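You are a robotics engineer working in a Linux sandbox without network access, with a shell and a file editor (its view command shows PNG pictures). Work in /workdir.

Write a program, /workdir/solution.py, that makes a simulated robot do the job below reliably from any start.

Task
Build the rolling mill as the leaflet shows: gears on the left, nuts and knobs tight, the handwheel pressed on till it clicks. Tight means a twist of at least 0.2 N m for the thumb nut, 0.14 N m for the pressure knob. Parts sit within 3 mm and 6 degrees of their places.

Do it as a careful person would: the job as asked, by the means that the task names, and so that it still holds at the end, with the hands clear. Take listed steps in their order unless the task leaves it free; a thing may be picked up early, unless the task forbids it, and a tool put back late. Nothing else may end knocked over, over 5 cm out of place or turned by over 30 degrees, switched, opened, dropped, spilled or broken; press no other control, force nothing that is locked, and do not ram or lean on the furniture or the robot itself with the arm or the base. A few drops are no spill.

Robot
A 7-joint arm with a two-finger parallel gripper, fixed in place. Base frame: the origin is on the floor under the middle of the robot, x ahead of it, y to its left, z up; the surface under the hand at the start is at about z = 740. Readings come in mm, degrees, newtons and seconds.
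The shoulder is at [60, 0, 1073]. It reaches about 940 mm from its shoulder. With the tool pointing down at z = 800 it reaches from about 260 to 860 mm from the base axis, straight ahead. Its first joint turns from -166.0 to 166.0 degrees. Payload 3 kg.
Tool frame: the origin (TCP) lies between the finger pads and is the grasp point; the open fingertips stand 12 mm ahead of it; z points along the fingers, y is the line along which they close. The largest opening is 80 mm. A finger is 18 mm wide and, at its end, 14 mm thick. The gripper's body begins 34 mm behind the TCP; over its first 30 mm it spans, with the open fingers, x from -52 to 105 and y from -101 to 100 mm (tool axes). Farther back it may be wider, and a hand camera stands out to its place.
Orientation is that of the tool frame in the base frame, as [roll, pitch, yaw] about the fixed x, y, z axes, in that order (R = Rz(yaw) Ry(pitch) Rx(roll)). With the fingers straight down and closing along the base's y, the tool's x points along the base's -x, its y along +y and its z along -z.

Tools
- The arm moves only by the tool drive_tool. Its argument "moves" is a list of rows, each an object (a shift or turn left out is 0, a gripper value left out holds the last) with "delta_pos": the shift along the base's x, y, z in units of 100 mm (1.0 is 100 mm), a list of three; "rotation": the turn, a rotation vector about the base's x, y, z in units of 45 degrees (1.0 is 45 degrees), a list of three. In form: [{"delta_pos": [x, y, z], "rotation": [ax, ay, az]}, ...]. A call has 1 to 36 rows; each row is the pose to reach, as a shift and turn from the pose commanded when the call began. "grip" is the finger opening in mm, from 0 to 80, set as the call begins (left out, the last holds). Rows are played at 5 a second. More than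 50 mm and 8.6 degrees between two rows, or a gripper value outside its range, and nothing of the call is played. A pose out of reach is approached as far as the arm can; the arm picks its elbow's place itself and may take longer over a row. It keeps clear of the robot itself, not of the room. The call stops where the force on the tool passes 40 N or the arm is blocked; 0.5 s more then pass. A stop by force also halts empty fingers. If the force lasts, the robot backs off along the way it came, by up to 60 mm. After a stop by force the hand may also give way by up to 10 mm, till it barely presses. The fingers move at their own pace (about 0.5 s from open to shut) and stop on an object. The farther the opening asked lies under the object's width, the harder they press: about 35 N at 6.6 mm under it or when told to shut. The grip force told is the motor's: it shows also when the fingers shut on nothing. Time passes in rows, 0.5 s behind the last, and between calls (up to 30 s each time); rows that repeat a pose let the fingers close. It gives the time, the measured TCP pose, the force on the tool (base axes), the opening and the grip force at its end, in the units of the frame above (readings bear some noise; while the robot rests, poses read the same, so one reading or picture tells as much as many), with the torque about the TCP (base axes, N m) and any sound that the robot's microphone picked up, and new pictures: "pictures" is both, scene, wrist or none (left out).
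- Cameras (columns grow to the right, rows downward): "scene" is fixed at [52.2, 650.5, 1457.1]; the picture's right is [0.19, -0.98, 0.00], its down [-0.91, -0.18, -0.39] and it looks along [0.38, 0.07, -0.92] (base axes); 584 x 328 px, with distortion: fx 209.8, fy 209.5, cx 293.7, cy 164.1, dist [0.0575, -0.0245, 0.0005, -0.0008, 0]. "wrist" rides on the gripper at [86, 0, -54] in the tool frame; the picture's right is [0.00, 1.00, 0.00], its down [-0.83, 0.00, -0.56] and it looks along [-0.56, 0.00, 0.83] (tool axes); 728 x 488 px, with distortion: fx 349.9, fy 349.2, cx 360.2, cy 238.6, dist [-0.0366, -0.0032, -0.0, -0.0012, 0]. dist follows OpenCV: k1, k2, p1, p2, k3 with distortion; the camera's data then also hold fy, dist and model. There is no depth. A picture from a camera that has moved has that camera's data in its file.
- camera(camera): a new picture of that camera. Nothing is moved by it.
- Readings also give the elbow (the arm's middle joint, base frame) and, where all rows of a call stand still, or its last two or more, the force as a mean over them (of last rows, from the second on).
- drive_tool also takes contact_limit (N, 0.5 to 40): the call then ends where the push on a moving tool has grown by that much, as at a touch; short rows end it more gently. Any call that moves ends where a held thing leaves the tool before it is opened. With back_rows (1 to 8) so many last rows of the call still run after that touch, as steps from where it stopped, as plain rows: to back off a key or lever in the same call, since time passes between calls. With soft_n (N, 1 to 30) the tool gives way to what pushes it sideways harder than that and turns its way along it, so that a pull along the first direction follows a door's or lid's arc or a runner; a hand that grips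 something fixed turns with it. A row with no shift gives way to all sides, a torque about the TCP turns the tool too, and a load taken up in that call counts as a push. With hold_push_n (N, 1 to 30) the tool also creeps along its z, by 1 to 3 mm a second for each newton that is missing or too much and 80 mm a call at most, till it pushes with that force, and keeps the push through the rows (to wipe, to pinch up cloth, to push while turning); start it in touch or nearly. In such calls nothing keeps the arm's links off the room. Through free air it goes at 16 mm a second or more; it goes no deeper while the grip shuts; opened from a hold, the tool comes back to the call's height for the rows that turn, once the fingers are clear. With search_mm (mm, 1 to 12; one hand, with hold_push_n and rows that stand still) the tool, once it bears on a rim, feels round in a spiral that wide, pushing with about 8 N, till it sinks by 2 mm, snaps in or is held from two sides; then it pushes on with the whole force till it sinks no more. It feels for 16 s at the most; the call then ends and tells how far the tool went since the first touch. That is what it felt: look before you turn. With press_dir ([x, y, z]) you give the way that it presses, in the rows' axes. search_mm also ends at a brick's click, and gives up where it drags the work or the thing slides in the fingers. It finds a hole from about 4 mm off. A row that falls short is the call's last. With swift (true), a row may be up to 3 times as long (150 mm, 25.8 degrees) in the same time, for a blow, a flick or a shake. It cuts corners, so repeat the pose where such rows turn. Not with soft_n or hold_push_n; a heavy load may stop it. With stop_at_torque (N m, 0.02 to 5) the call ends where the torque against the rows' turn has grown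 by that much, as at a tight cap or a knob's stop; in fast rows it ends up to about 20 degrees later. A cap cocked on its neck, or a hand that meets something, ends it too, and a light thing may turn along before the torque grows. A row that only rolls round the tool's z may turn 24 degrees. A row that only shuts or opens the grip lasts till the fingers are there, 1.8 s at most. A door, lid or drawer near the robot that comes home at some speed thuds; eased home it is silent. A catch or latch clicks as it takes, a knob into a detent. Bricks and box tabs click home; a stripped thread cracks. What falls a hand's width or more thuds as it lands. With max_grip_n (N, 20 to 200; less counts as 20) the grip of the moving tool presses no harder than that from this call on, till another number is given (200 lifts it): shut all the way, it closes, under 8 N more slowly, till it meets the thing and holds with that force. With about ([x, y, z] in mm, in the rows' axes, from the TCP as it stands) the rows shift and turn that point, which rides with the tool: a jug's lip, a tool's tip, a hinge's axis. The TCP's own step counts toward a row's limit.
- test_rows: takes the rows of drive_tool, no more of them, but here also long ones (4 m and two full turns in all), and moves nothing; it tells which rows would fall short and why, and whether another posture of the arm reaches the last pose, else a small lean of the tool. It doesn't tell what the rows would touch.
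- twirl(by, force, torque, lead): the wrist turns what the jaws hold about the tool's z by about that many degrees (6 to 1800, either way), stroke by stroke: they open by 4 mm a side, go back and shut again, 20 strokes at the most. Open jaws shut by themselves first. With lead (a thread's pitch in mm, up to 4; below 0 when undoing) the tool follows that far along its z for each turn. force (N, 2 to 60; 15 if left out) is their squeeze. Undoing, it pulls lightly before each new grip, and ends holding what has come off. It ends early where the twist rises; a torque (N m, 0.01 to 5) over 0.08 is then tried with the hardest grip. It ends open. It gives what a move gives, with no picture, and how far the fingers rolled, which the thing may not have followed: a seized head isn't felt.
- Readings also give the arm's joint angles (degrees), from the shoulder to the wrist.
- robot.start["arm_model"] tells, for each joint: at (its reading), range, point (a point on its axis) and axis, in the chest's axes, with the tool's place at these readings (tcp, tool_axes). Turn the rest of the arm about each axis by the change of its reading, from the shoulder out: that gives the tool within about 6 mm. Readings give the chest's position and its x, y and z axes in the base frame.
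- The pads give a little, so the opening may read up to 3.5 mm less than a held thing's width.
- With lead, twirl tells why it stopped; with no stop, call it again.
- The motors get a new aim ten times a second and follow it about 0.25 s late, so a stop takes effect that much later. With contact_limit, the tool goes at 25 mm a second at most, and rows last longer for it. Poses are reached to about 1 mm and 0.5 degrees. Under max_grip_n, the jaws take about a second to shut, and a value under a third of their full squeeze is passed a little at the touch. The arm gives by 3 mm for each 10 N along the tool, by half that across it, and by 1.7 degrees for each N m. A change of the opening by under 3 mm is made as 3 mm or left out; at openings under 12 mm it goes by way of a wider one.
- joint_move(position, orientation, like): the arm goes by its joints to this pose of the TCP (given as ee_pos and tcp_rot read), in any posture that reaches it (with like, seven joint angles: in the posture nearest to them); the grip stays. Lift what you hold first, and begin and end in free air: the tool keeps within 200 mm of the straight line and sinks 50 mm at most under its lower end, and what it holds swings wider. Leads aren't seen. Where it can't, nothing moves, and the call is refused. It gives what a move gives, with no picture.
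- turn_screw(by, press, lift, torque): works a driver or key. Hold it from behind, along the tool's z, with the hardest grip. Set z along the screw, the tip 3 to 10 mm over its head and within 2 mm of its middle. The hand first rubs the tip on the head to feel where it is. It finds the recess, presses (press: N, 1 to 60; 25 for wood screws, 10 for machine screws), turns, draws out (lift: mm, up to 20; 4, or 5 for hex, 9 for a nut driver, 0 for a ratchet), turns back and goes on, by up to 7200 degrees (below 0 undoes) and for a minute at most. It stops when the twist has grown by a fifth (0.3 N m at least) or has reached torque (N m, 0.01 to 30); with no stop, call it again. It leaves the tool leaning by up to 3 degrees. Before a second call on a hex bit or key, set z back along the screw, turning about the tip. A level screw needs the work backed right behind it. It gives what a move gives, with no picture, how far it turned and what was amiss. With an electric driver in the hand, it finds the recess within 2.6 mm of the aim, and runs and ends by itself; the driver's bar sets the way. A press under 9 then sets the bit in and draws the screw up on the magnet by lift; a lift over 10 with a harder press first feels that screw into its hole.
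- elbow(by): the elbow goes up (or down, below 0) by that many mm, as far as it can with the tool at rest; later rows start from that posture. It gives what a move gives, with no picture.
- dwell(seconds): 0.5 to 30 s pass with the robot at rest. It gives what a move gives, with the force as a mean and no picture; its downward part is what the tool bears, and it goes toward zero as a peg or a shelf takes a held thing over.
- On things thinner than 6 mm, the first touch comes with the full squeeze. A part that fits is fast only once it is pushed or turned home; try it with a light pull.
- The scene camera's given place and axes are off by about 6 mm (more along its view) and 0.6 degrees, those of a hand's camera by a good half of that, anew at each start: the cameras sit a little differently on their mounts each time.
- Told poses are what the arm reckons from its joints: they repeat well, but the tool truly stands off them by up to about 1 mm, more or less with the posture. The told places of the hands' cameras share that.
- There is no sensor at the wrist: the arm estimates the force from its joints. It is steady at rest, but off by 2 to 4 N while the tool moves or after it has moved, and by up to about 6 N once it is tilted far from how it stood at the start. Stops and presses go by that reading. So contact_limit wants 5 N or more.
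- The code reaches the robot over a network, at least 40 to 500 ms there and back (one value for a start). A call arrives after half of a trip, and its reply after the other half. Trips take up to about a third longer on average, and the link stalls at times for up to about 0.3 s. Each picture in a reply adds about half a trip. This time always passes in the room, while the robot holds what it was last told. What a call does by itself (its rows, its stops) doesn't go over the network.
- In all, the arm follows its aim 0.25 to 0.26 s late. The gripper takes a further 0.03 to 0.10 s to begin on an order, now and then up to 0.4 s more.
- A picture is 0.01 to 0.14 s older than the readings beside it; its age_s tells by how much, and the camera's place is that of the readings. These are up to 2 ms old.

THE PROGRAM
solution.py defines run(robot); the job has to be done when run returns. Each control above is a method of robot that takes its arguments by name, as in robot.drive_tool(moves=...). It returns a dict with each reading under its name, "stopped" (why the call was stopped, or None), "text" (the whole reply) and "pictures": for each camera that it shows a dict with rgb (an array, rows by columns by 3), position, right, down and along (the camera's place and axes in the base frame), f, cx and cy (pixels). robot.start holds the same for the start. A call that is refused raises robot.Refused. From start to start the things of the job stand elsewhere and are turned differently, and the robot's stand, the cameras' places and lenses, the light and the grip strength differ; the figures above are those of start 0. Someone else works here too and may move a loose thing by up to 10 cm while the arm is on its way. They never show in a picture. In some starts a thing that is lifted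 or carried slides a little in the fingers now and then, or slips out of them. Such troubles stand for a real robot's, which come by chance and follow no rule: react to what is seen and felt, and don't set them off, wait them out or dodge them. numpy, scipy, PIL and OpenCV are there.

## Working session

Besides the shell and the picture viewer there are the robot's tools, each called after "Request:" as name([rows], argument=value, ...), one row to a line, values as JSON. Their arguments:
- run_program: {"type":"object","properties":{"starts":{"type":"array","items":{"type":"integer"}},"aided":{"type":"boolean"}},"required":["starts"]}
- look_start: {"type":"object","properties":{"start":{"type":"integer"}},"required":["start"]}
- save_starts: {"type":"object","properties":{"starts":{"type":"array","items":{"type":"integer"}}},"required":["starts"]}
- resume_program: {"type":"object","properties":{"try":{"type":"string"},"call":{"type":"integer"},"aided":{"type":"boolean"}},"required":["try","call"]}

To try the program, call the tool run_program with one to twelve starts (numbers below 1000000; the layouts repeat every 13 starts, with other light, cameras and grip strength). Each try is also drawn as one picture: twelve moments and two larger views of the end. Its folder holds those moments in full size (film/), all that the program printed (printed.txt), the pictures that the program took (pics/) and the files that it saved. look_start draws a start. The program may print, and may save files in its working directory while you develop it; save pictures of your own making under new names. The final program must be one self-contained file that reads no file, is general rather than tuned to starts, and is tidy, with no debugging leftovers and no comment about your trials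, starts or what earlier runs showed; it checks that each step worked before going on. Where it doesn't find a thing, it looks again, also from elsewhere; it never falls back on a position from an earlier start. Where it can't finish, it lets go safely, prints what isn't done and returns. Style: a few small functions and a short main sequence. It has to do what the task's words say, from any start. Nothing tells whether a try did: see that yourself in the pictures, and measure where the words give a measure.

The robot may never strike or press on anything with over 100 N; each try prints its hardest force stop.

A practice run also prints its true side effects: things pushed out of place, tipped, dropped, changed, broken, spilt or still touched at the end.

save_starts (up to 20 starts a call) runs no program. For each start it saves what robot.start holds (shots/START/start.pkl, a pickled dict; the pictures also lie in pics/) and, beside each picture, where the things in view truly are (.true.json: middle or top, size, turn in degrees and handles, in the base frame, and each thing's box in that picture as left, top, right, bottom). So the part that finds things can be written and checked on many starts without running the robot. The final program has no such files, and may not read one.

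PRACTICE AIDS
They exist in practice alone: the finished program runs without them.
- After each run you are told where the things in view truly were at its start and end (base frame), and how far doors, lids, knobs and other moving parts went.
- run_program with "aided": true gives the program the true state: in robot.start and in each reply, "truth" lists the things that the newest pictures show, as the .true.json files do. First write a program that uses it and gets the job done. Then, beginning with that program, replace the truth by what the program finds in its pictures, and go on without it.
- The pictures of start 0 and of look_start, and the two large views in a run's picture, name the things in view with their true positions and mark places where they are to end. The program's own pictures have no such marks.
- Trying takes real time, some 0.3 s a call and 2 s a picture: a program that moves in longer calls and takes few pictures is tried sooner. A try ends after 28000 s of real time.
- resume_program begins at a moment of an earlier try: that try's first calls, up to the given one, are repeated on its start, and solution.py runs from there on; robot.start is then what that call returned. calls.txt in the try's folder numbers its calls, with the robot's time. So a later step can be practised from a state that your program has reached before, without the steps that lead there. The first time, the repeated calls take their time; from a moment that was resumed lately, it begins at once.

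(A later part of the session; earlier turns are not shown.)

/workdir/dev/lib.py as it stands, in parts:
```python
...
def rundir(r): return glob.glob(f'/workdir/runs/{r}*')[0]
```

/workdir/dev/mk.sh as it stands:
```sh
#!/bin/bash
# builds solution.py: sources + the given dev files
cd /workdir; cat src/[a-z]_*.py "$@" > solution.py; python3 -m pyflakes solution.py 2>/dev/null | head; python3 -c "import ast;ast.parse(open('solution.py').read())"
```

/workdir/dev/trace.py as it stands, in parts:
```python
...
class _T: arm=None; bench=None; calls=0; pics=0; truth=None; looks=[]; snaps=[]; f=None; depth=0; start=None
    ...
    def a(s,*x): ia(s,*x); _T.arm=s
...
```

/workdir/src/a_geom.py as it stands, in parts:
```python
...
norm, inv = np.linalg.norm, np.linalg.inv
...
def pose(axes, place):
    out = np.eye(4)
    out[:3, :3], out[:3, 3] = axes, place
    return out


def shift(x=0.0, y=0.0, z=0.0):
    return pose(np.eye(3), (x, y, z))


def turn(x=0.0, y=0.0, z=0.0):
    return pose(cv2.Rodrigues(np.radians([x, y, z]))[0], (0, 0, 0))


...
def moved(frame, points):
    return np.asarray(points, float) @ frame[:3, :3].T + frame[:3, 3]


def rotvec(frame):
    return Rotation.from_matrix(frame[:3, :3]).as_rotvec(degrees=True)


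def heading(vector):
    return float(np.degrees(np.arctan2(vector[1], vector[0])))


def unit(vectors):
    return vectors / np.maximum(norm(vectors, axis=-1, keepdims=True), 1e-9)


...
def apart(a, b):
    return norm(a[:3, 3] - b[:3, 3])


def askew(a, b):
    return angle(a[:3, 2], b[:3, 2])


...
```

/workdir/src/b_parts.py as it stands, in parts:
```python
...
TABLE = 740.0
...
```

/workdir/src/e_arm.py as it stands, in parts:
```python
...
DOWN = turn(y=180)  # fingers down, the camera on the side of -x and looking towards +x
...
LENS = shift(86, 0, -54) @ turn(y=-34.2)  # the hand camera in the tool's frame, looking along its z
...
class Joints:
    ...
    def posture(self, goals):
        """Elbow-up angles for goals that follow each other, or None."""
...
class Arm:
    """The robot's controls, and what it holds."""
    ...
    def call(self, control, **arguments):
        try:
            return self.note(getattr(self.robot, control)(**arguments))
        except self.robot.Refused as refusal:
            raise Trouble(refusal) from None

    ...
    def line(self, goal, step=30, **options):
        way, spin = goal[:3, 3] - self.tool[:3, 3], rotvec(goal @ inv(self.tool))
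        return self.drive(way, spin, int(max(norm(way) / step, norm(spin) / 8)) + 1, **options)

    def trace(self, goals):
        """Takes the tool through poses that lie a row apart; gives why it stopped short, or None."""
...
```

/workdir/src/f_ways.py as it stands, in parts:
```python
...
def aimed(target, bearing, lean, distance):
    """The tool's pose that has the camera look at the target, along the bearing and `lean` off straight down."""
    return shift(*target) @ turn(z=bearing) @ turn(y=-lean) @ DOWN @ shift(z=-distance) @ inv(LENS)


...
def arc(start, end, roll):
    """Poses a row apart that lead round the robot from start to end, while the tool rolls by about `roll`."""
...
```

```bash
cd /workdir; cat > dev/qs.py <<'EOF'
import re,glob,sys
import numpy as np
for f in sorted(sum([glob.glob(f'runs/{r}*/log.txt') for r in sys.argv[1:]],[])):
    Q=np.array([[int(x) for x in m.split(',')] for m in re.findall(r' q(-?\d+(?:,-?\d+){6})',open(f).read())])
    lim=np.array([[-164.0, 164.0], [-99.0, 99.0], [-164.0, 164.0], [6.0, 174.0], [-164.0, 164.0], [-33.0, 179.0], [-209.0, 119.0]])
    sl=np.minimum(Q-lim[:,0],lim[:,1]-Q).min(0)
    print(f[5:16],'q3:',' '.join(str(q) for q in Q[::max(1,len(Q)//24),2]),'| slack',sl.astype(int))
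EOF
python3 dev/qs.py 031 032; grep -n 'def travel' -A22 old/src_027/f_ways.py; grep -n '^ *\. ' runs/032_start49/log.txt | sed -n '1,42p' | grep -v pic| sed -e 's/  */ /g' -e 's/F \[[^]]*\]//' | cut -c1-110
```

```text
031_start32 q3: 4 -49 40 43 10 22 33 28 21 27 43 30 39 51 31 50 47 34 48 25 46 43 28 41 19 | slack [33 24 89  0 95 34  1]
031_start33 q3: 2 -34 -36 -15 -6 8 -40 -22 -70 -23 15 26 -19 1 1 44 32 20 20 13 13 29 26 -2 9 | slack [20 30 90  0 57 11  0]
031_start34 q3: 1 0 -2 3 25 31 25 46 45 30 -36 -40 -40 -71 -69 -25 25 27 -4 31 8 41 -1 39 29 | slack [41 37 45  0 94 17  0]
031_start35 q3: 1 -50 -61 -58 -53 -17 -23 -23 -6 -135 -47 -27 -35 -59 -20 -33 -28 -47 -71 -32 0 -23 21 28 22 | slack [31 25 17  0 58 36  0]
031_start36 q3: 0 -52 -72 -60 -38 -54 2 23 4 3 -74 -65 -81 -65 -67 -58 -60 -43 -61 -84 7 36 40 42 20 | slack [ 3 15 19  0 62 38  0]
031_start37 q3: -3 -23 -12 -1 13 -4 19 1 15 3 -6 -1 24 29 34 -8 30 23 26 32 44 44 46 61 63 | slack [51 13 45 12 62 33  0]
031_start38 q3: -8 -67 27 -4 -4 -13 -17 -20 -21 -30 -29 -23 -16 -33 -21 -12 -36 -28 -27 -114 -41 -35 -43 -104 -132 -134 | slack [17 29 20  0 82 34  4]
031_start39 q3: 0 -19 -30 -55 -11 27 -2 6 20 0 -2 9 -20 27 13 32 38 -50 18 20 23 24 63 42 64 | slack [24 16 80  1 51 35  3]
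032_start40 q3: 43 -8 -9 11 3 -2 7 -17 -12 -19 -22 10 12 20 24 30 -24 22 24 29 23 4 32 41 21 | slack [ 51  21 121  14  93  33  19]
032_start41 q3: 18 -28 -19 -8 -1 -23 7 24 28 30 45 58 55 58 57 57 59 54 15 56 19 17 15 62 49 | slack [41 31 97  1 74 36 17]
032_start42 q3: 2 12 -14 -12 3 -11 7 -2 -2 12 12 -2 1 9 -16 -18 31 19 30 40 47 16 50 54 49 | slack [ 45  26 101   8  86  21  11]
032_start43 q3: 45 9 9 -2 -2 7 10 28 13 5 22 42 44 48 48 50 52 48 49 55 10 30 66 67 55 | slack [70 19 94 14 54 33  0]
032_start44 q3: -6 -26 -6 -10 7 15 12 27 16 49 13 56 11 54 59 57 58 11 50 59 12 -38 -36 -37 -32 | slack [29 23 69  0 37 36  8]
032_start45 q3: 33 10 -5 -13 0 -24 6 18 10 11 22 29 -9 22 46 49 -5 28 25 34 34 36 45 54 | slack [53 22 99  1 78 34  5]
032_start46 q3: 57 57 | slack [149  19 107  45  94  79 150]
032_start47 q3: 1 6 28 16 10 31 24 42 42 62 37 34 68 38 70 71 58 41 69 66 51 61 61 65 60 | slack [60 31 68  2 58 32 14]
032_start48 q3: 1 -50 -79 -43 -55 -69 -19 -27 -50 -116 -100 -112 -98 -97 -95 -95 -97 -112 -93 -94 -91 -94 -92 -94 -112 | slack [ 0 11 18  4 59 46  0]
032_start49 q3: 2 -72 -58 -43 -30 -51 -61 -42 -18 -52 -43 -22 -28 -21 -45 -43 -117 -120 -116 -91 -91 -89 -92 -89 -90 | slack [ 0  7 38  1 66 38 13]
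032_start50 q3: 2 -6 5 11 14 19 43 42 28 14 28 2 44 18 47 47 48 33 -4 43 50 51 46 47 58 | slack [66 21 69 12 67 33  0]
032_start51 q3: -6 3 8 -2 -12 -21 -5 6 8 18 12 -1 -8 -2 3 6 6 6 | slack [ 86  62 143  25 147  54   9]
91:def travel(arm, bench, *goals):
92-    """Goes to the first goal through free air; where the rows fall short, by the joints from high up."""
93-    route = Ways(arm, bench).route(goals)
94-    if route is None:
95-        raise Trouble("no free way leads there")
96-    start, path, posture = route
97-    if apart(start, arm.tool) > 1:
98-        arm.line(start)
99-    stopped = arm.trace(path)
100-    if stopped and "force" not in stopped:
101-        arm.line(raised(arm.tool, TABLE + 330))
102-        stopped = arm.swing(raised(goals[0], TABLE + 330), posture)
103-    if not stopped and apart(arm.tool, goals[0]) > 3:
104-        stopped = arm.line(goals[0])
105-    if stopped:
106-        raise Trouble(stopped)
107-
108-
109-def spread(arm, bench, gap):
110-    """Sets the empty fingers to an opening, after rising to where there is room for that."""
111-    ways, gaps = Ways(arm, bench), np.linspace(arm.gap, min(gap, 80), 3)
112-    if abs(gaps[2] - gaps[0]) > 1.5:
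113-        rise = next(z for z in range(0, 600, 15) if all(ways.room(shift(z=z) @ arm.tool, hand_shapes(each)) > 6 for each in gaps))
2: . 1 2s d5 [ 210.3 471.8 1130. ] t0  g 80.0 q70,-11,2,122,0,69,72 
3: . 2 6s d21 [ 156.6 499. 1128.2] t18  g 80.0 q87,-18,-7,135,-3,45,-58 
4: . 3 11s d19 [ 105.4 517.1 1127.5] t34  g 80.0 q110,-22,-26,144,-23,23,-164 
6: . 5 13s d8 [ 358.3 425.3 1126.8] t34  g 80.0 q89,-24,-34,144,-29,25,-160 
8: . 7 15s d8 [ 530.8 218.6 1127.2] t34  g 80.0 q67,-27,-42,143,-39,27,-152 
10: . 9 18s d8 [ 577.5 -45.1 1126.6] t34  g 80.0 q46,-31,-50,142,-47,31,-147 
14: . 11 23s d11 [ 56.8 28.6 247. ] t2  g 80.0 q68,17,-50,116,14,52,-106 
16: . 13 28s d20 [-20.4 -61.1 247.2] t2  g 80.0 q104,19,-76,124,25,55,32 
18: . 15 32s d21 [-40.9 38.7 232.2] t9  g 80.0 q59,31,-37,95,19,70,-106 
19: . 16 36s d13 [-50.1 99.5 222. ] t14  g 80.0 q41,44,-21,70,13,83,-187 
21: . 18 38s d8 [ 35. 106.6 222.6] t14  g 80.0 q39,36,-28,84,24,76,-156 
23: . 20 43s d21 [ 3.7 47.1 196.3] t6  g 80.0 q70,37,-54,103,37,64,-21 
24: . 21 47s d17 [-14.4 -0.1 174.7] t0  g 80.0 q92,48,-72,114,54,61,84 
26: . 23 50s d14 [ -0.7 -14.5 175.3] t0  g 80.0 q88,33,-63,120,39,50,2 
28: . 25 54s d14 [ 15.1 0.3 174.8] t0  g 80.0 q71,24,-47,120,25,45,-81 
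30: . 27 58s d14 [ -0.3 14.5 175.4] t0  g 80.0 q56,22,-30,116,16,45,-164 
34: . 29 62s d10 [-237. -135.2 267.1] t34  g 80.0 q66,10,-12,130,10,6,-188 
36: . 31 64s d7 [-243.5 59.9 266.6] t34  g 80.0 q55,31,-15,98,19,18,-193 
38: . 33 66s d8 [ 16.3 72.3 267.4] t34  g 80.0 q45,12,-20,128,20,7,-195 
40: . 35 68s d8 [288.1 89.1 266.2] t34  g 80.0 q35,8,-35,134,21,5,-196 
42: . 37 71s d7 [ 287.5 -150.7 266.8] t34  g 80.0 q13,-38,-32,173,-59,12,-140 
44: . 39 73s d8 [ 24.4 -202.5 267.7] t34  g 80.0 q50,-30,-24,170,-49,7,-145 
49: . 41 96s d17 [ 97.1 111.4 129.2] t3  g 80.0 q49,40,-38,102,28,48,-109 
```

```bash
cd /workdir; cat > dev/x2.py <<'EOF'


def run(robot):
    arm=Arm(robot); np.set_printoptions(precision=0, suppress=True, linewidth=200)
    def show(tag): print(tag,f"{arm.reply['time_s']:.0f}s",arm.tool[:3,3],f"t{askew(arm.tool,DOWN):.0f}",arm.angles,np.array(arm.reply['elbow']),arm.reply['stopped'],'|',arm.reply['text'].split('\n')[0][:200])
    def do(tag,f):
        try: f(); show(tag)
        except Trouble as e: print(tag,'REFUSED',e)
    show('start')
    do('elbow',lambda:arm.call('elbow',by=300))
    for bearing,reach,h,lean in ((85,560,480,0),(55,560,480,0),(25,560,480,0),(-5,560,480,0),(40,650,260,0),(10,380,360,0),(60,380,360,0),(30,700,260,0)):
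        tool=aimed(moved(shift(60,0,TABLE)@turn(z=bearing),(reach,0,0)),bearing+180,lean,h); chain=arm.joints.posture([tool])
        if chain is None: print('no posture'); continue
        goals=arc(arm.tool,tool,chain[0,6]-arm.angles[6])
        do(f'arc{len(goals)} {chain[0]}',lambda:arm.trace(goals)); print('   miss',round(apart(arm.tool,tool)))
        do('  elbow',lambda:arm.call('elbow',by=300))
EOF
dev/mk.sh dev/x2.py
```

```text
(no output)
```

Request:
run_program(starts=[46,49], aided=true)

```text
start 46: the program ran to its end; ended at 17 s after 17 calls; force stops 0; side effects: none; picture: runs/033_start46/film.png
truly, at the start (base frame, mm): short bearing middle [4.0, 583.0, 749.0], turned 66.0 degrees; tall bearing middle [92.0, 638.0, 756.0], turned -35.0 degrees; black bearing middle [356.0, 629.0, 754.0], turned -76.0 degrees; short bearing middle [238.0, 388.0, 749.0], turned -116.0 degrees; tall bearing middle [225.0, 474.0, 756.0], turned 49.0 degrees; black bearing middle [290.0, 249.0, 754.0], turned -127.0 degrees; grooved roller middle [141.0, 731.0, 764.0], turned 29.0 degrees; plain roller middle [210.0, 761.0, 764.0], turned -148.0 degrees; mill bridge middle [434.0, 536.0, 756.0], turned -77.0 degrees; thumb nut middle [84.0, 496.0, 747.0], turned -107.0 degrees; pressure knob middle [355.0, 191.0, 752.0], turned -98.0 degrees; thumb nut middle [114.0, 453.0, 747.0], turned 135.0 degrees; pressure knob middle [469.0, 393.0, 752.0], turned 117.0 degrees; red handwheel middle [320.0, 432.0, 758.0], turned -65.0 degrees
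truly, at the end (base frame, mm): short bearing middle [4.0, 583.0, 749.0], turned 66.0 degrees; tall bearing middle [92.0, 638.0, 756.0], turned -35.0 degrees; black bearing middle [356.0, 629.0, 754.0], turned -76.0 degrees; short bearing middle [238.0, 388.0, 749.0], turned -116.0 degrees; tall bearing middle [225.0, 474.0, 756.0], turned 49.0 degrees; black bearing middle [290.0, 249.0, 754.0], turned -127.0 degrees; grooved roller middle [141.0, 731.0, 764.0], turned 29.0 degrees; plain roller middle [210.0, 761.0, 764.0], turned -148.0 degrees; mill bridge middle [434.0, 536.0, 756.0], turned -77.0 degrees; thumb nut middle [84.0, 496.0, 747.0], turned -107.0 degrees; pressure knob middle [355.0, 191.0, 752.0], turned -98.0 degrees; thumb nut middle [114.0, 453.0, 747.0], turned 135.0 degrees; pressure knob middle [469.0, 393.0, 752.0], turned 117.0 degrees; red handwheel middle [320.0, 432.0, 758.0], turned -65.0 degrees
start 0s [-172.  373. 1146.] t0 [ 63. -35.  48. 129.  26.  78. 100.] [ -56.  -94. 1364.] None | time_s: 0.0
elbow 1s [-172.  373. 1146.] t0 [ 63. -35.  48. 129.  26.  78. 100.] [ -56.  -94. 1364.] None | time_s: 0.9
arc38 [  85.  -20.    0.  145.    0.   21. -180.] REFUSED row 1 steps farther than a row can; nothing moved
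   miss 216
  elbow 7s [ -96.  441. 1140.] t12 [ 15. -80.  57. 129.  70. 100. -31.] [-251.  -12. 1171.] None | time_s: 7.0
arc22 [  55.  -20.    0.  145.   -0.   21. -180.] REFUSED row 1 steps farther than a row can; nothing moved
   miss 437
  elbow 10s [ -78.  448. 1139.] t13 [ -0. -98.  50. 129.  82. 118. -44.] [-260.   65. 1080.] None | time_s: 9.7
arc20 [  25.  -20.    0.  145.   -0.   21. -180.] 10s [ -78.  448. 1139.] t13 [ -0. -98.  50. 129.  82. 118. -44.] [-260.   65. 1080.] None | time_s: 10.5
   miss 651
  elbow 12s [ -78.  448. 1139.] t13 [ -0. -98.  50. 129.  82. 118. -44.] [-260.   65. 1080.] None | time_s: 11.5
arc27 [  -5.  -20.    0.  145.   -0.   21. -180.] REFUSED row 1 steps farther than a row can; nothing moved
   miss 821
  elbow 13s [ -78.  448. 1139.] t13 [ -0. -98.  50. 129.  82. 118. -44.] [-260.   65. 1080.] None | time_s: 13.4
arc20 [  40.   20.    0.  135.    0.   -9. -180.] 14s [ -77.  449. 1138.] t13 [ -0. -98.  50. 129.  82. 118. -44.] [-260.   66. 1080.] None | time_s: 14.2
   miss 649
  elbow 15s [ -77.  449. 1139.] t13 [ -0. -98.  50. 129.  82. 118. -44.] [-260.   66. 1080.] None | time_s: 15.2
no posture
no posture
arc24 [  30.   25.    0.  125.   -0.   -5. -180.] REFUSED row 1 steps farther than a row can; nothing moved
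   miss 755
  elbow 17s [ -77.  449. 1139.] t13 [ -0. -98.  50. 129.  82. 118. -44.] [-260.   66. 1080.] None | time_s: 17.2

start 49: the program ran to its end; ended at 27 s after 14 calls; force stops 0; side effects: none; picture: runs/033_start49/film.png
truly, at the start (base frame, mm): short bearing middle [546.0, 627.0, 749.0], turned 111.0 degrees; tall bearing middle [375.0, 229.0, 756.0], turned 6.0 degrees; black bearing middle [707.0, 482.0, 754.0], turned 0.0 degrees; short bearing middle [683.0, 194.0, 749.0], turned -52.0 degrees; tall bearing middle [738.0, 320.0, 756.0], turned 46.0 degrees; black bearing middle [789.0, -31.0, 754.0], turned 89.0 degrees; grooved roller middle [523.0, 435.0, 764.0], turned 28.0 degrees; plain roller middle [592.0, 464.0, 764.0], turned -149.0 degrees; mill bridge middle [625.0, 105.0, 756.0], turned -5.0 degrees; thumb nut middle [391.0, 312.0, 747.0], turned -63.0 degrees; pressure knob middle [419.0, -92.0, 752.0], turned 177.0 degrees; thumb nut middle [474.0, 304.0, 747.0], turned -19.0 degrees; pressure knob middle [702.0, -130.0, 752.0], turned -86.0 degrees; red handwheel middle [429.0, 105.0, 758.0], turned -34.0 degrees
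truly, at the end (base frame, mm): short bearing middle [546.0, 627.0, 749.0], turned 111.0 degrees; tall bearing middle [375.0, 229.0, 756.0], turned 6.0 degrees; black bearing middle [707.0, 482.0, 754.0], turned 0.0 degrees; short bearing middle [683.0, 194.0, 749.0], turned -52.0 degrees; tall bearing middle [738.0, 320.0, 756.0], turned 46.0 degrees; black bearing middle [789.0, -31.0, 754.0], turned 89.0 degrees; grooved roller middle [523.0, 435.0, 764.0], turned 28.0 degrees; plain roller middle [592.0, 464.0, 764.0], turned -149.0 degrees; mill bridge middle [625.0, 105.0, 756.0], turned -5.0 degrees; thumb nut middle [391.0, 312.0, 747.0], turned -63.0 degrees; pressure knob middle [419.0, -92.0, 752.0], turned 177.0 degrees; thumb nut middle [474.0, 304.0, 747.0], turned -19.0 degrees; pressure knob middle [702.0, -130.0, 752.0], turned -86.0 degrees; roller rest middle [557.0, 450.0, 746.0], turned -58.0 degrees; leaflet middle [898.0, 226.0, 873.0], turned -89.0 degrees
start 0s [ 210.  472. 1040.] t0 [ 71.  -7.   1. 131.   0.  55.  72.] [  73.   42. 1397.] None | time_s: 0.0
elbow 1s [ 210.  472. 1040.] t0 [ 71.  -7.   1. 131.   0.  55.  72.] [  73.   42. 1397.] None | time_s: 0.8
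arc38 [  85.  -20.    0.  145.   -0.   21. -180.] 10s [ 105.  517. 1126.] t34 [ 107.  -22.  -23.  144.  -20.   22. -166.] [ 105.  -36. 1394.] None | time_s: 10.0
   miss 1
  elbow 11s [ 105.  517. 1126.] t34 [ 107.  -22.  -23.  144.  -20.   22. -166.] [ 105.  -36. 1394.] None | time_s: 10.8
arc7 [  55.  -20.    0.  145.   -0.   21. -180.] 13s [ 358.  425. 1127.] t34 [  87.  -24.  -33.  144.  -28.   25. -160.] [ 102.  -68. 1390.] None | time_s: 13.0
   miss 1
  elbow 14s [ 358.  425. 1127.] t34 [  77.  -22.  -22.  144.  -18.   23. -167.] [  80.  -53. 1395.] None | time_s: 14.1
arc7 [  25.  -20.    0.  145.   -0.   21. -180.] 16s [ 531.  220. 1127.] t34 [  55.  -23.  -31.  144.  -27.   24. -160.] [  60.  -74. 1391.] None | time_s: 16.2
   miss 0
  elbow 17s [ 531.  219. 1127.] t34 [  41.  -21.  -17.  145.  -15.   22. -170.] [  45.  -45. 1396.] None | time_s: 17.4
arc7 [  -5.  -20.    0.  145.    0.   21. -180.] 20s [ 577.  -46. 1127.] t34 [  22.  -23.  -27.  144.  -23.   23. -163.] [  23.  -55. 1393.] None | time_s: 19.5
   miss 1
  elbow 20s [ 577.  -45. 1127.] t34 [  22.  -23.  -27.  144.  -23.   23. -163.] [  23.  -55. 1393.] None | time_s: 20.4
arc14 [  40.   20.    0.  136.    0.   -9. -180.] 24s [526. 392. 906.] t34 [  42.   20.    0.  135.   12.   -9. -190.] [ 197.  124. 1342.] None | time_s: 23.9
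   miss 1
  elbow 25s [526. 392. 907.] t34 [  42.   20.    1.  135.   12.   -9. -190.] [ 197.  123. 1343.] None | time_s: 24.8
no posture
no posture
arc4 [  30.   25.    0.  125.   -0.   -5. -180.] 26s [631. 329. 907.] t34 [  30.   25.    1.  125.    8.   -5. -188.] [ 241.  108. 1323.] None | time_s: 26.4
   miss 0
  elbow 27s [631. 330. 907.] t34 [  31.   25.    1.  125.    8.   -5. -188.] [ 240.  108. 1323.] None | time_s: 27.2
```

```bash
cd /workdir; ls runs/033_start46/film | head -20; python3 - <<'EOF'
import cv2,glob,pickle,json,numpy as np
fs=sorted(glob.glob('runs/033_start46/film/*'))
ims=[cv2.imread(f) for f in (fs[0],fs[5])]; print([i.shape for i in ims])
cv2.imwrite('dev/a.png',np.hstack([cv2.resize(i,(640,int(640*i.shape[0]/i.shape[1]))) for i in ims]))
for f in sorted(glob.glob('runs/032*/pics/000_scene.json')):
    j=json.load(open(f)); s=pickle.load(open(f.split('/pics')[0]+'/trace.pkl','rb'))['start']; print(f[5:16],j['position'],s['ee_pos'],s['joint angles'],s['chest position'])
EOF
```

```text
00_0s.png
01_0s.png
02_6s.png
03_6s.png
04_6s.png
05_11s.png
06_11s.png
07_17s.png
08_17s.png
09_17s.png
10_17s.png
11_17s.png
[(400, 640, 3), (400, 640, 3)]
032_start40 [397.9, 649.1, 1457.1] [1.5, 484.2, 1127.2] [49.8, -17.4, 42.8, 123.8, 12.6, 69.7, 86.8] [0.2, 0.0, 1072.9]
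032_start41 [398.9, 647.4, 1457.3] [69.5, 428.1, 1087.3] [68.3, -22.7, 18.8, 138.7, 8.0, 63.1, 82.2] [0.0, -0.0, 1073.1]
032_start42 [50.5, 647.9, 1458.6] [398.0, 277.5, 1061.6] [37.3, -18.3, 1.9, 139.8, 0.7, 58.6, 38.8] [0.0, -0.1, 1073.1]
032_start43 [398.5, 648.0, 1458.8] [-101.1, 474.6, 1092.3] [55.4, -14.1, 50.2, 125.3, 12.0, 64.4, 99.5] [0.2, -0.2, 1073.0]
032_start44 [221.2, 647.8, 1458.7] [411.7, 256.8, 1131.2] [36.1, -21.8, 0.0, 132.6, 0.0, 69.2, 36.1] [-0.1, 0.0, 1072.9]
032_start45 [219.7, 649.1, 1456.7] [-42.9, 419.9, 1040.7] [65.7, -22.1, 36.6, 142.2, 15.6, 56.9, 91.5] [-0.2, -0.1, 1073.0]
032_start46 [51.5, 501.8, 1297.1] [-171.8, 372.8, 1146.4] [63.2, -34.9, 48.1, 128.8, 25.9, 77.5, 99.5] [-0.1, -0.3, 1073.1]
032_start47 [403.8, -647.1, 1459.1] [358.5, 327.3, 1042.6] [47.2, -16.1, 0.4, 140.7, 0.1, 55.4, 47.5] [-0.1, 0.0, 1073.0]
032_start48 [220.3, 646.6, 1299.2] [192.6, 337.6, 1052.1] [68.1, -32.0, 0.4, 152.8, 0.2, 59.2, 68.4] [0.1, 0.0, 1072.9]
032_start49 [399.1, 499.3, 1456.8] [210.3, 472.0, 1039.9] [71.0, -6.9, 1.3, 131.4, 0.2, 55.4, 72.2] [0.2, 0.0, 1073.1]
032_start50 [403.3, 649.7, 1297.7] [371.3, 413.8, 1039.3] [52.2, -3.1, 0.8, 127.1, 0.1, 56.0, 53.0] [0.0, 0.0, 1073.0]
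032_start51 [224.4, 498.4, 1299.0] [346.1, -211.5, 1120.9] [-29.9, -36.8, -5.5, 145.7, -3.5, 71.0, -33.2] [0.2, 0.1, 1072.8]
```

View /workdir/dev/a.png

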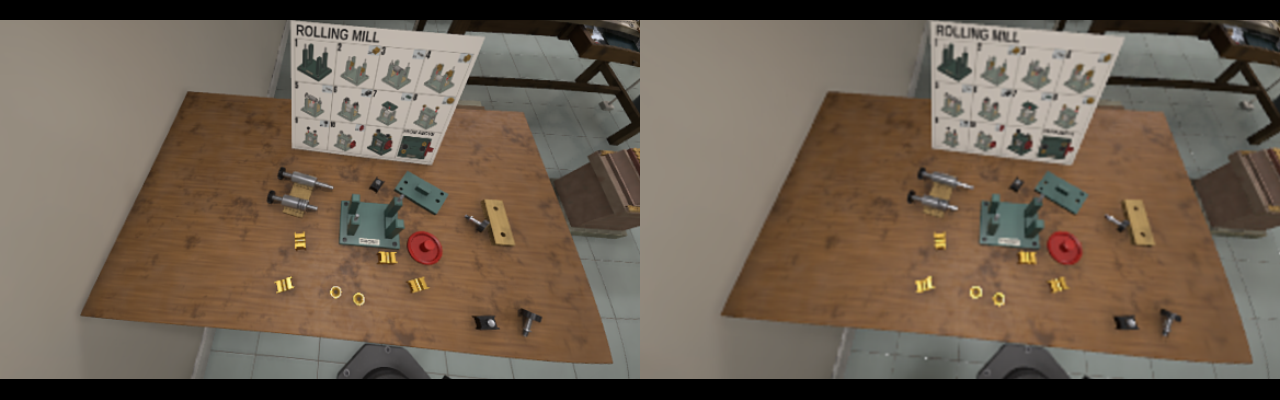

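```bash
cd /workdir; cat > dev/x2.py <<'EOF'


def run(robot):
    import pickle
    arm=Arm(robot); np.set_printoptions(precision=0, suppress=True, linewidth=200)
    cam=np.array(robot.start['pictures']['scene']['position']); out=[]
    b=heading(cam); s=-np.sign(cam[1])
    for db,r,z,tz in ((75,620,1150,0),(100,520,1200,-100),(60,700,1100,0)):
        eye=moved(turn(z=b+s*db),(r,0,z)); tgt=cam*(.6,.6,1)+(0,0,tz); d=unit(tgt-eye)
        x=unit(np.array([0,0,1.])-d*d[2]); tool=pose(np.c_[x,np.cross(d,x),d],eye)@inv(LENS)
        try:
            e=Rotation.from_matrix(tool[:3,:3]).as_euler('xyz',degrees=True)
            arm.call('joint_move',position=tool[:3,3].tolist(),orientation=e.tolist())
            out.append(robot.camera(camera='wrist')['pictures']['wrist']); print('ok',arm.angles,arm.reply['stopped'])
        except Trouble as e: print(e)
    pickle.dump((cam,out),open('cam.pkl','wb'))
EOF
dev/mk.sh dev/x2.py
```

```text
(no output)
```

Request:
run_program(starts=[46,49], aided=true)

```text
start 46: the program ran to its end; ended at 0 s after 3 calls; force stops 0; side effects: none; picture: runs/034_start46/film.png
truly, at the start (base frame, mm): short bearing middle [4.0, 583.0, 749.0], turned 66.0 degrees; tall bearing middle [92.0, 638.0, 756.0], turned -35.0 degrees; black bearing middle [356.0, 629.0, 754.0], turned -76.0 degrees; short bearing middle [238.0, 388.0, 749.0], turned -116.0 degrees; tall bearing middle [225.0, 474.0, 756.0], turned 49.0 degrees; black bearing middle [290.0, 249.0, 754.0], turned -127.0 degrees; grooved roller middle [141.0, 731.0, 764.0], turned 29.0 degrees; plain roller middle [210.0, 761.0, 764.0], turned -148.0 degrees; mill bridge middle [434.0, 536.0, 756.0], turned -77.0 degrees; thumb nut middle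 [84.0, 496.0, 747.0], turned -107.0 degrees; pressure knob middle [355.0, 191.0, 752.0], turned -98.0 degrees; thumb nut middle [114.0, 453.0, 747.0], turned 135.0 degrees; pressure knob middle [469.0, 393.0, 752.0], turned 117.0 degrees; red handwheel middle [320.0, 432.0, 758.0], turned -65.0 degrees
truly, at the end (base frame, mm): short bearing middle [4.0, 583.0, 749.0], turned 66.0 degrees; tall bearing middle [92.0, 638.0, 756.0], turned -35.0 degrees; black bearing middle [356.0, 629.0, 754.0], turned -76.0 degrees; short bearing middle [238.0, 388.0, 749.0], turned -116.0 degrees; tall bearing middle [225.0, 474.0, 756.0], turned 49.0 degrees; black bearing middle [290.0, 249.0, 754.0], turned -127.0 degrees; grooved roller middle [141.0, 731.0, 764.0], turned 29.0 degrees; plain roller middle [210.0, 761.0, 764.0], turned -148.0 degrees; mill bridge middle [434.0, 536.0, 756.0], turned -77.0 degrees; thumb nut middle [84.0, 496.0, 747.0], turned -107.0 degrees; pressure knob middle [355.0, 191.0, 752.0], turned -98.0 degrees; thumb nut middle [114.0, 453.0, 747.0], turned 135.0 degrees; pressure knob middle [469.0, 393.0, 752.0], turned 117.0 degrees; red handwheel middle [320.0, 432.0, 758.0], turned -65.0 degrees
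it found no way there; nothing moved
it found no way there; nothing moved
it found no way there; nothing moved

start 49: the program ran to its end; ended at 0 s after 3 calls; force stops 0; side effects: none; picture: runs/034_start49/film.png
truly, at the start (base frame, mm): short bearing middle [546.0, 627.0, 749.0], turned 111.0 degrees; tall bearing middle [375.0, 229.0, 756.0], turned 6.0 degrees; black bearing middle [707.0, 482.0, 754.0], turned 0.0 degrees; short bearing middle [683.0, 194.0, 749.0], turned -52.0 degrees; tall bearing middle [738.0, 320.0, 756.0], turned 46.0 degrees; black bearing middle [789.0, -31.0, 754.0], turned 89.0 degrees; grooved roller middle [523.0, 435.0, 764.0], turned 28.0 degrees; plain roller middle [592.0, 464.0, 764.0], turned -149.0 degrees; mill bridge middle [625.0, 105.0, 756.0], turned -5.0 degrees; thumb nut middle [391.0, 312.0, 747.0], turned -63.0 degrees; pressure knob middle [419.0, -92.0, 752.0], turned 177.0 degrees; thumb nut middle [474.0, 304.0, 747.0], turned -19.0 degrees; pressure knob middle [702.0, -130.0, 752.0], turned -86.0 degrees; red handwheel middle [429.0, 105.0, 758.0], turned -34.0 degrees
truly, at the end (base frame, mm): short bearing middle [546.0, 627.0, 749.0], turned 111.0 degrees; tall bearing middle [375.0, 229.0, 756.0], turned 6.0 degrees; black bearing middle [707.0, 482.0, 754.0], turned 0.0 degrees; short bearing middle [683.0, 194.0, 749.0], turned -52.0 degrees; tall bearing middle [738.0, 320.0, 756.0], turned 46.0 degrees; black bearing middle [789.0, -31.0, 754.0], turned 89.0 degrees; grooved roller middle [523.0, 435.0, 764.0], turned 28.0 degrees; plain roller middle [592.0, 464.0, 764.0], turned -149.0 degrees; mill bridge middle [625.0, 105.0, 756.0], turned -5.0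 degrees; thumb nut middle [391.0, 312.0, 747.0], turned -63.0 degrees; pressure knob middle [419.0, -92.0, 752.0], turned 177.0 degrees; thumb nut middle [474.0, 304.0, 747.0], turned -19.0 degrees; pressure knob middle [702.0, -130.0, 752.0], turned -86.0 degrees; red handwheel middle [429.0, 105.0, 758.0], turned -34.0 degrees
it found no way there; nothing moved
it found no way there; nothing moved
it found no way there; nothing moved
```

```bash
cd /workdir; cat > dev/x2.py <<'EOF'


def run(robot):
    import pickle
    arm=Arm(robot); np.set_printoptions(precision=0, suppress=True, linewidth=200)
    cam=np.array(robot.start['pictures']['scene']['position']); out=[]
    tool=aimed(moved(shift(60,0,TABLE)@turn(z=85),(560,0,0)),265,0,480)
    goals=arc(arm.tool,tool,-280)[:20]
    print(robot.test_rows(moves=[{"delta_pos": ((goal - arm.tool)[:3, 3] / 100).tolist(), "rotation": (rotvec(goal @ inv(arm.tool)) / 45).tolist()} for goal in goals]))
    arm.line(shift(z=1040-arm.tool[2,3])@arm.tool)
    t=shift(550,-50,1040)@DOWN; print(arm.trace(arc(arm.tool,t,-arm.angles[6])),arm.tool[:3,3],arm.angles)
    for eye,tgt in (((560,-150,1180),(0.6,0.6,1)),((480,-250,1250),(0.2,0.2,.95))):
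        eye=np.array(eye,float); d=unit(cam*tgt-eye)
        x=-unit(np.array([0,0,1.])-d*d[2]); tool=pose(np.c_[x,np.cross(d,x),d],eye)@inv(LENS)
        print(arm.line(tool),arm.tool[:3,3],tool[:3,3],arm.angles)
        out.append(robot.camera(camera='wrist')['pictures']['wrist'])
    pickle.dump((cam,out),open('cam.pkl','wb'))
EOF
dev/mk.sh dev/x2.py
```

```text
(no output)
```

Request:
run_program(starts=[46], aided=true)

```text
start 46: the program crashed; ended at 5 s after 4 calls; force stops 0; side effects: none; picture: runs/035_start46/film.png
truly, at the start (base frame, mm): short bearing middle [4.0, 583.0, 749.0], turned 66.0 degrees; tall bearing middle [92.0, 638.0, 756.0], turned -35.0 degrees; black bearing middle [356.0, 629.0, 754.0], turned -76.0 degrees; short bearing middle [238.0, 388.0, 749.0], turned -116.0 degrees; tall bearing middle [225.0, 474.0, 756.0], turned 49.0 degrees; black bearing middle [290.0, 249.0, 754.0], turned -127.0 degrees; grooved roller middle [141.0, 731.0, 764.0], turned 29.0 degrees; plain roller middle [210.0, 761.0, 764.0], turned -148.0 degrees; mill bridge middle [434.0, 536.0, 756.0], turned -77.0 degrees; thumb nut middle [84.0, 496.0, 747.0], turned -107.0 degrees; pressure knob middle [355.0, 191.0, 752.0], turned -98.0 degrees; thumb nut middle [114.0, 453.0, 747.0], turned 135.0 degrees; pressure knob middle [469.0, 393.0, 752.0], turned 117.0 degrees; red handwheel middle [320.0, 432.0, 758.0], turned -65.0 degrees
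truly, at the end (base frame, mm): short bearing middle [4.0, 583.0, 749.0], turned 66.0 degrees; tall bearing middle [92.0, 638.0, 756.0], turned -35.0 degrees; black bearing middle [356.0, 629.0, 754.0], turned -76.0 degrees; short bearing middle [238.0, 388.0, 749.0], turned -116.0 degrees; tall bearing middle [225.0, 474.0, 756.0], turned 49.0 degrees; black bearing middle [290.0, 249.0, 754.0], turned -127.0 degrees; grooved roller middle [141.0, 731.0, 764.0], turned 29.0 degrees; plain roller middle [210.0, 761.0, 764.0], turned -148.0 degrees; mill bridge middle [434.0, 536.0, 756.0], turned -77.0 degrees; thumb nut middle [84.0, 496.0, 747.0], turned -107.0 degrees; pressure knob middle [355.0, 191.0, 752.0], turned -98.0 degrees; thumb nut middle [114.0, 453.0, 747.0], turned 135.0 degrees; pressure knob middle [469.0, 393.0, 752.0], turned 117.0 degrees; red handwheel middle [320.0, 432.0, 758.0], turned -65.0 degrees
tilt': 0, 'foot_top_z': [740.0, 773.0]}, {'name': 'black bearing', 'centre': [356.0, 629.0, 754.0], 'size': [25.0, 40.0, 28.0], 'yaw': -76.0, 'tilt': 0, 'foot_top_z': [740.0, 768.0]}, {'name': 'short bearing', 'centre': [238.0, 388.0, 749.0], 'size': [25.0, 40.0, 18.0], 'yaw': -116.0, 'tilt': 0, 'foot_top_z': [740.0, 758.0]}, {'name': 'tall bearing', 'centre': [225.0, 474.0, 756.0], 'size': [25.0, 40.0, 33.0], 'yaw': 49.0, 'tilt': 0, 'foot_top_z': [740.0, 773.0]}, {'name': 'black bearing', 'centre': [290.0, 249.0, 754.0], 'size': [25.0, 40.0, 28.0], 'yaw': -127.0, 'tilt': 0, 'foot_top_z': [740.0, 768.0]}, {'name': 'grooved roller', 'centre': [141.0, 731.0, 764.0], 'size': [32.0, 32.0, 133.0], 'yaw': 29.0, 'tilt': 90, 'foot_top_z': [747.0, 780.0]}, {'name': 'plain roller', 'centre': [210.0, 761.0, 764.0], 'size': [32.0, 32.0, 156.0], 'yaw': -148.0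, 'tilt': 90, 'foot_top_z': [747.0, 780.0]}, {'name': 'mill bridge', 'centre': [434.0, 536.0, 756.0], 'size': [124.0, 73.0, 32.0], 'yaw': -77.0, 'tilt': 0, 'foot_top_z': [740.0, 772.0]}, {'name': 'thumb nut', 'centre': [84.0, 496.0, 747.0], 'size': [26.0, 26.0, 15.0], 'yaw': -107.0, 'tilt': 0, 'foot_top_z': [740.0, 755.0]}, {'name': 'pressure knob', 'centre': [355.0, 191.0, 752.0], 'size': [34.0, 34.0, 51.0], 'yaw': -98.0, 'tilt': 72, 'foot_top_z': [723.0, 781.0]}, {'name': 'thumb nut', 'centre': [114.0, 453.0, 747.0], 'size': [26.0, 26.0, 15.0], 'yaw': 135.0, 'tilt': 0, 'foot_top_z': [740.0, 755.0]}, {'name': 'pressure knob', 'centre': [469.0, 393.0, 752.0], 'size': [34.0, 34.0, 51.0], 'yaw': 117.0, 'tilt': 73, 'foot_top_z': [726.0, 778.0]}, {'name': 'red handwheel', 'centre': [320.0, 432.0, 758.0], 'size': [84.0, 82.0, 36.0], 'yaw': -65.0, 'tilt': 0, 'foot_top_z': [740.0, 776.0]}], 'pictures': {}}
Traceback (most recent call last):
  File "solution.py", line 1576, in run
    t=shift(550,-50,1040)@DOWN; print(arm.trace(arc(arm.tool,t,-arm.angles[6])),arm.tool[:3,3],arm.angles)
                                      ~~~~~~~~~^^^^^^^^^^^^^^^^^^^^^^^^^^^^^^^^
  File "solution.py", line 824, in trace
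    stopped = self.call("drive_tool", moves=rows + rows[-1:])
  File "solution.py", line 803, in call
    raise Trouble(refusal) from None
<run_path>.Trouble: row 1 steps farther than a row can; nothing moved
```

```bash
cd /workdir; python3 - <<'EOF'
import cv2,glob,pickle,numpy as np
cam,out=pickle.load(open(sorted(glob.glob('runs/035*/cam.pkl'))[0],'rb'))
cv2.imwrite('dev/a.png',np.hstack([np.asarray(p['rgb'])[...,::-1] for p in out]))
EOF
```

```text
Traceback (most recent call last):
  File "<stdin>", line 2, in <module>
IndexError: list index out of range
```

View /workdir/dev/a.png

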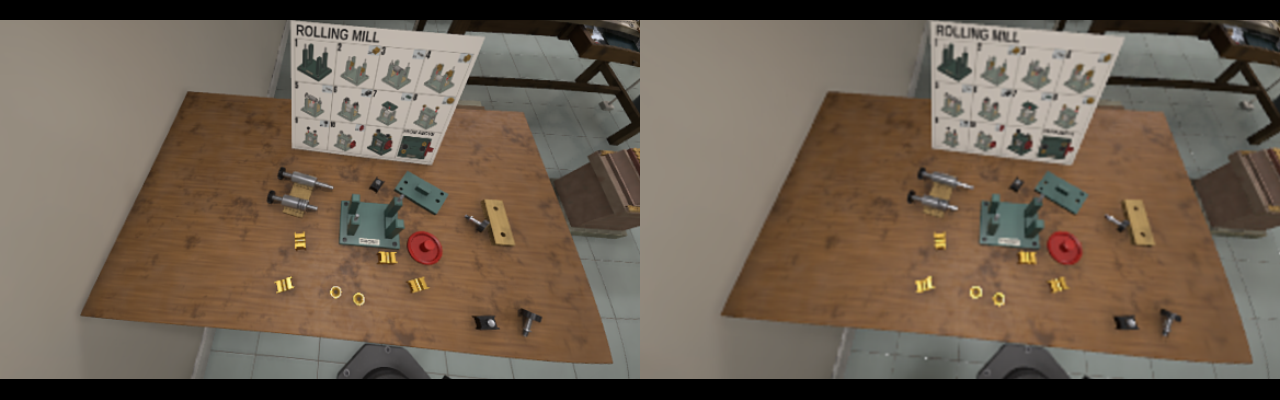

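```bash
cd /workdir; head -c 900 runs/035_start46/printed.txt; sed -i -e 's/^    print(robot.test_rows.*$//' dev/x2.py; sed -i 's/t=shift(550,-50,1040)@DOWN; print(arm.trace(arc(arm.tool,t,-arm.angles\[6\])),/t=shift(550,-50,1040)@DOWN; print(arm.line(t),/' dev/x2.py; dev/mk.sh dev/x2.py
```

```text
{'stopped': None, 'text': "would fall short: row 14, 16, 17, 18, 19, 20 (row 14: the arm would meet the robot's body; short by 8.0 mm and 7.0 degrees; another posture of the arm reaches the last pose)", 'would fall short': "row 14, 16, 17, 18, 19, 20 (row 14: the arm would meet the robot's body; short by 8.0 mm and 7.0 degrees; another posture of the arm reaches the last pose)", 'truth': [{'name': 'short bearing', 'centre': [4.0, 583.0, 749.0], 'size': [25.0, 40.0, 18.0], 'yaw': 66.0, 'tilt': 0, 'foot_top_z': [740.0, 758.0]}, {'name': 'tall bearing', 'centre': [92.0, 638.0, 756.0], 'size': [25.0, 40.0, 33.0], 'yaw': -35.0, 'tilt': 0, 'foot_top_z': [740.0, 773.0]}, {'name': 'black bearing', 'centre': [356.0, 629.0, 754.0], 'size': [25.0, 40.0, 28.0], 'yaw': -76.0, 'tilt': 0, 'foot_top_z': [740.0, 768.0]}, {'name': 'short bearing', 'centre': [238.0, 388.0, 749.0], 'size': [25.0, 40.0, 18.0
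```

Request:
run_program(starts=[51])

```text
start 51: the program ran to its end; ended at 11 s after 6 calls; force stops 0; side effects: none; picture: runs/036_start51/film.png
truly, at the start (base frame, mm): short bearing middle [647.0, 270.0, 749.0], turned 158.0 degrees; tall bearing middle [691.0, 187.0, 756.0], turned 56.0 degrees; black bearing middle [559.0, 369.0, 754.0], turned -90.0 degrees; short bearing middle [349.0, -161.0, 749.0], turned 108.0 degrees; tall bearing middle [350.0, -46.0, 756.0], turned -64.0 degrees; black bearing middle [707.0, 99.0, 754.0], turned -64.0 degrees; grooved roller middle [411.0, 376.0, 764.0], turned 1.0 degrees; plain roller middle [485.0, 369.0, 764.0], turned -176.0 degrees; mill bridge middle [609.0, 5.0, 756.0], turned -89.0 degrees; thumb nut middle [387.0, 134.0, 747.0], turned 126.0 degrees; pressure knob middle [520.0, -234.0, 752.0], turned -102.0 degrees; thumb nut middle [328.0, 163.0, 747.0], turned 57.0 degrees; pressure knob middle [714.0, -129.0, 752.0], turned 69.0 degrees; red handwheel middle [453.0, -39.0, 758.0], turned -89.0 degrees; screw holder middle [570.0, -140.0, 748.0], turned -90.0 degrees
truly, at the end (base frame, mm): short bearing middle [647.0, 270.0, 749.0], turned 158.0 degrees; tall bearing middle [691.0, 187.0, 756.0], turned 56.0 degrees; black bearing middle [559.0, 369.0, 754.0], turned -90.0 degrees; short bearing middle [349.0, -161.0, 749.0], turned 108.0 degrees; tall bearing middle [350.0, -46.0, 756.0], turned -64.0 degrees; black bearing middle [707.0, 99.0, 754.0], turned -64.0 degrees; grooved roller middle [411.0, 376.0, 764.0], turned 1.0 degrees; plain roller middle [485.0, 369.0, 764.0], turned -176.0 degrees; mill bridge middle [609.0, 5.0, 756.0], turned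 -89.0 degrees; thumb nut middle [387.0, 134.0, 747.0], turned 126.0 degrees; pressure knob middle [520.0, -234.0, 752.0], turned -102.0 degrees; thumb nut middle [328.0, 163.0, 747.0], turned 57.0 degrees; pressure knob middle [714.0, -129.0, 752.0], turned 69.0 degrees; red handwheel middle [453.0, -39.0, 758.0], turned -89.0 degrees
None [ 550.  -50. 1040.] [-17.  -8.  11. 132.   2.  56.  -7.]
None [ 503.  -89. 1238.] [ 502.  -89. 1238.] [ -20.   19.   -6.   78.   35.  144. -144.]
None [ 406. -190. 1288.] [ 407. -191. 1288.] [ -27.    9.   -7.   77.    9.  147. -170.]
```

```bash
cd /workdir; python3 - <<'EOF'
import cv2,glob,pickle,numpy as np
cam,out=pickle.load(open(sorted(glob.glob('runs/036*/cam.pkl'))[0],'rb'))
ims=[]
for p in out:
    im=np.ascontiguousarray(np.asarray(p['rgb'])[...,::-1]); d=cam-np.array(p['position']); x,y,z=[d@np.array(p[k]) for k in('right','down','along')]
    cv2.circle(im,(int(p['cx']+p['f']*x/z),int(p['cy']+p['f']*y/z)),6,(0,0,255),1); print(z,p['f']); ims.append(im)
cv2.imwrite('dev/a.png',np.hstack(ims))
EOF
```

```text
711.06099 349.9
665.66946 349.9
```

View /workdir/dev/a.png

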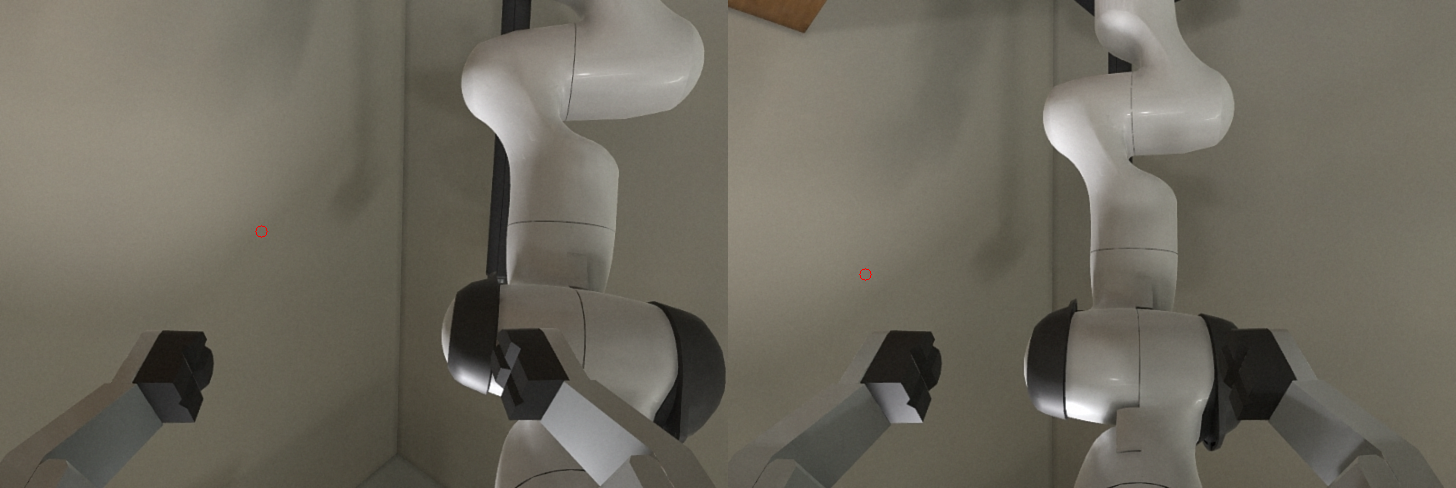

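```bash
cd /workdir; cat > /tmp/m.py <<'EOF'
exec(open('dev/lib.py').read())
cam,out=pickle.load(open(sorted(glob.glob('runs/036*/cam.pkl'))[0],'rb'))
def ray(p,u,v):
    d=np.array(p['right'])*(u-p['cx'])/p['f']+np.array(p['down'])*(v-p['cy'])/p['f']+np.array(p['along']); return np.array(p['position']),unit(d)
R=[ray(out[0],516,15),ray(out[0],497,270),ray(out[1],1120-728,62)]
for o,d in R: print(o,d)
d=rundir('032_start51'); D=pickle.load(open(d+'/trace.pkl','rb'))
P={L['n']:L['cam'] for L in D['looks']}
R2=[ray(P[7],190/.75,(1090-732)/.75),ray(P[8],(998-546)/.75,(1080-732)/.75)]
def meet(rs):
    A=[];b=[]
    for o,d in rs: n=unit(np.array([-d[1],d[0]])); A.append(n); b.append(n@o[:2])
    x=np.linalg.lstsq(np.array(A),np.array(b),rcond=None)[0]; return x,np.array(A)@x-b,[o[2]+d[2]*norm(x-o[:2])/norm(d[:2]) for o,d in rs]
print(meet(R+R2))
EOF
python3 /tmp/m.py
```

```text
[ 559.  -149.  1176.7] [-0.85  0.39 -0.34]
[ 559.  -149.  1176.7] [-0.88  0.4   0.26]
[ 479.4 -249.2 1246.9] [-0.73  0.49 -0.47]
(array([-3.7 , 96.72]), array([ 11.84,  11.08, -19.35,  79.66, -84.48]), [np.float64(953.70025553049), np.float64(1343.336993601857), np.float64(926.6184302505239), np.float64(893.035369653996), np.float64(891.8784198503206)])
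```

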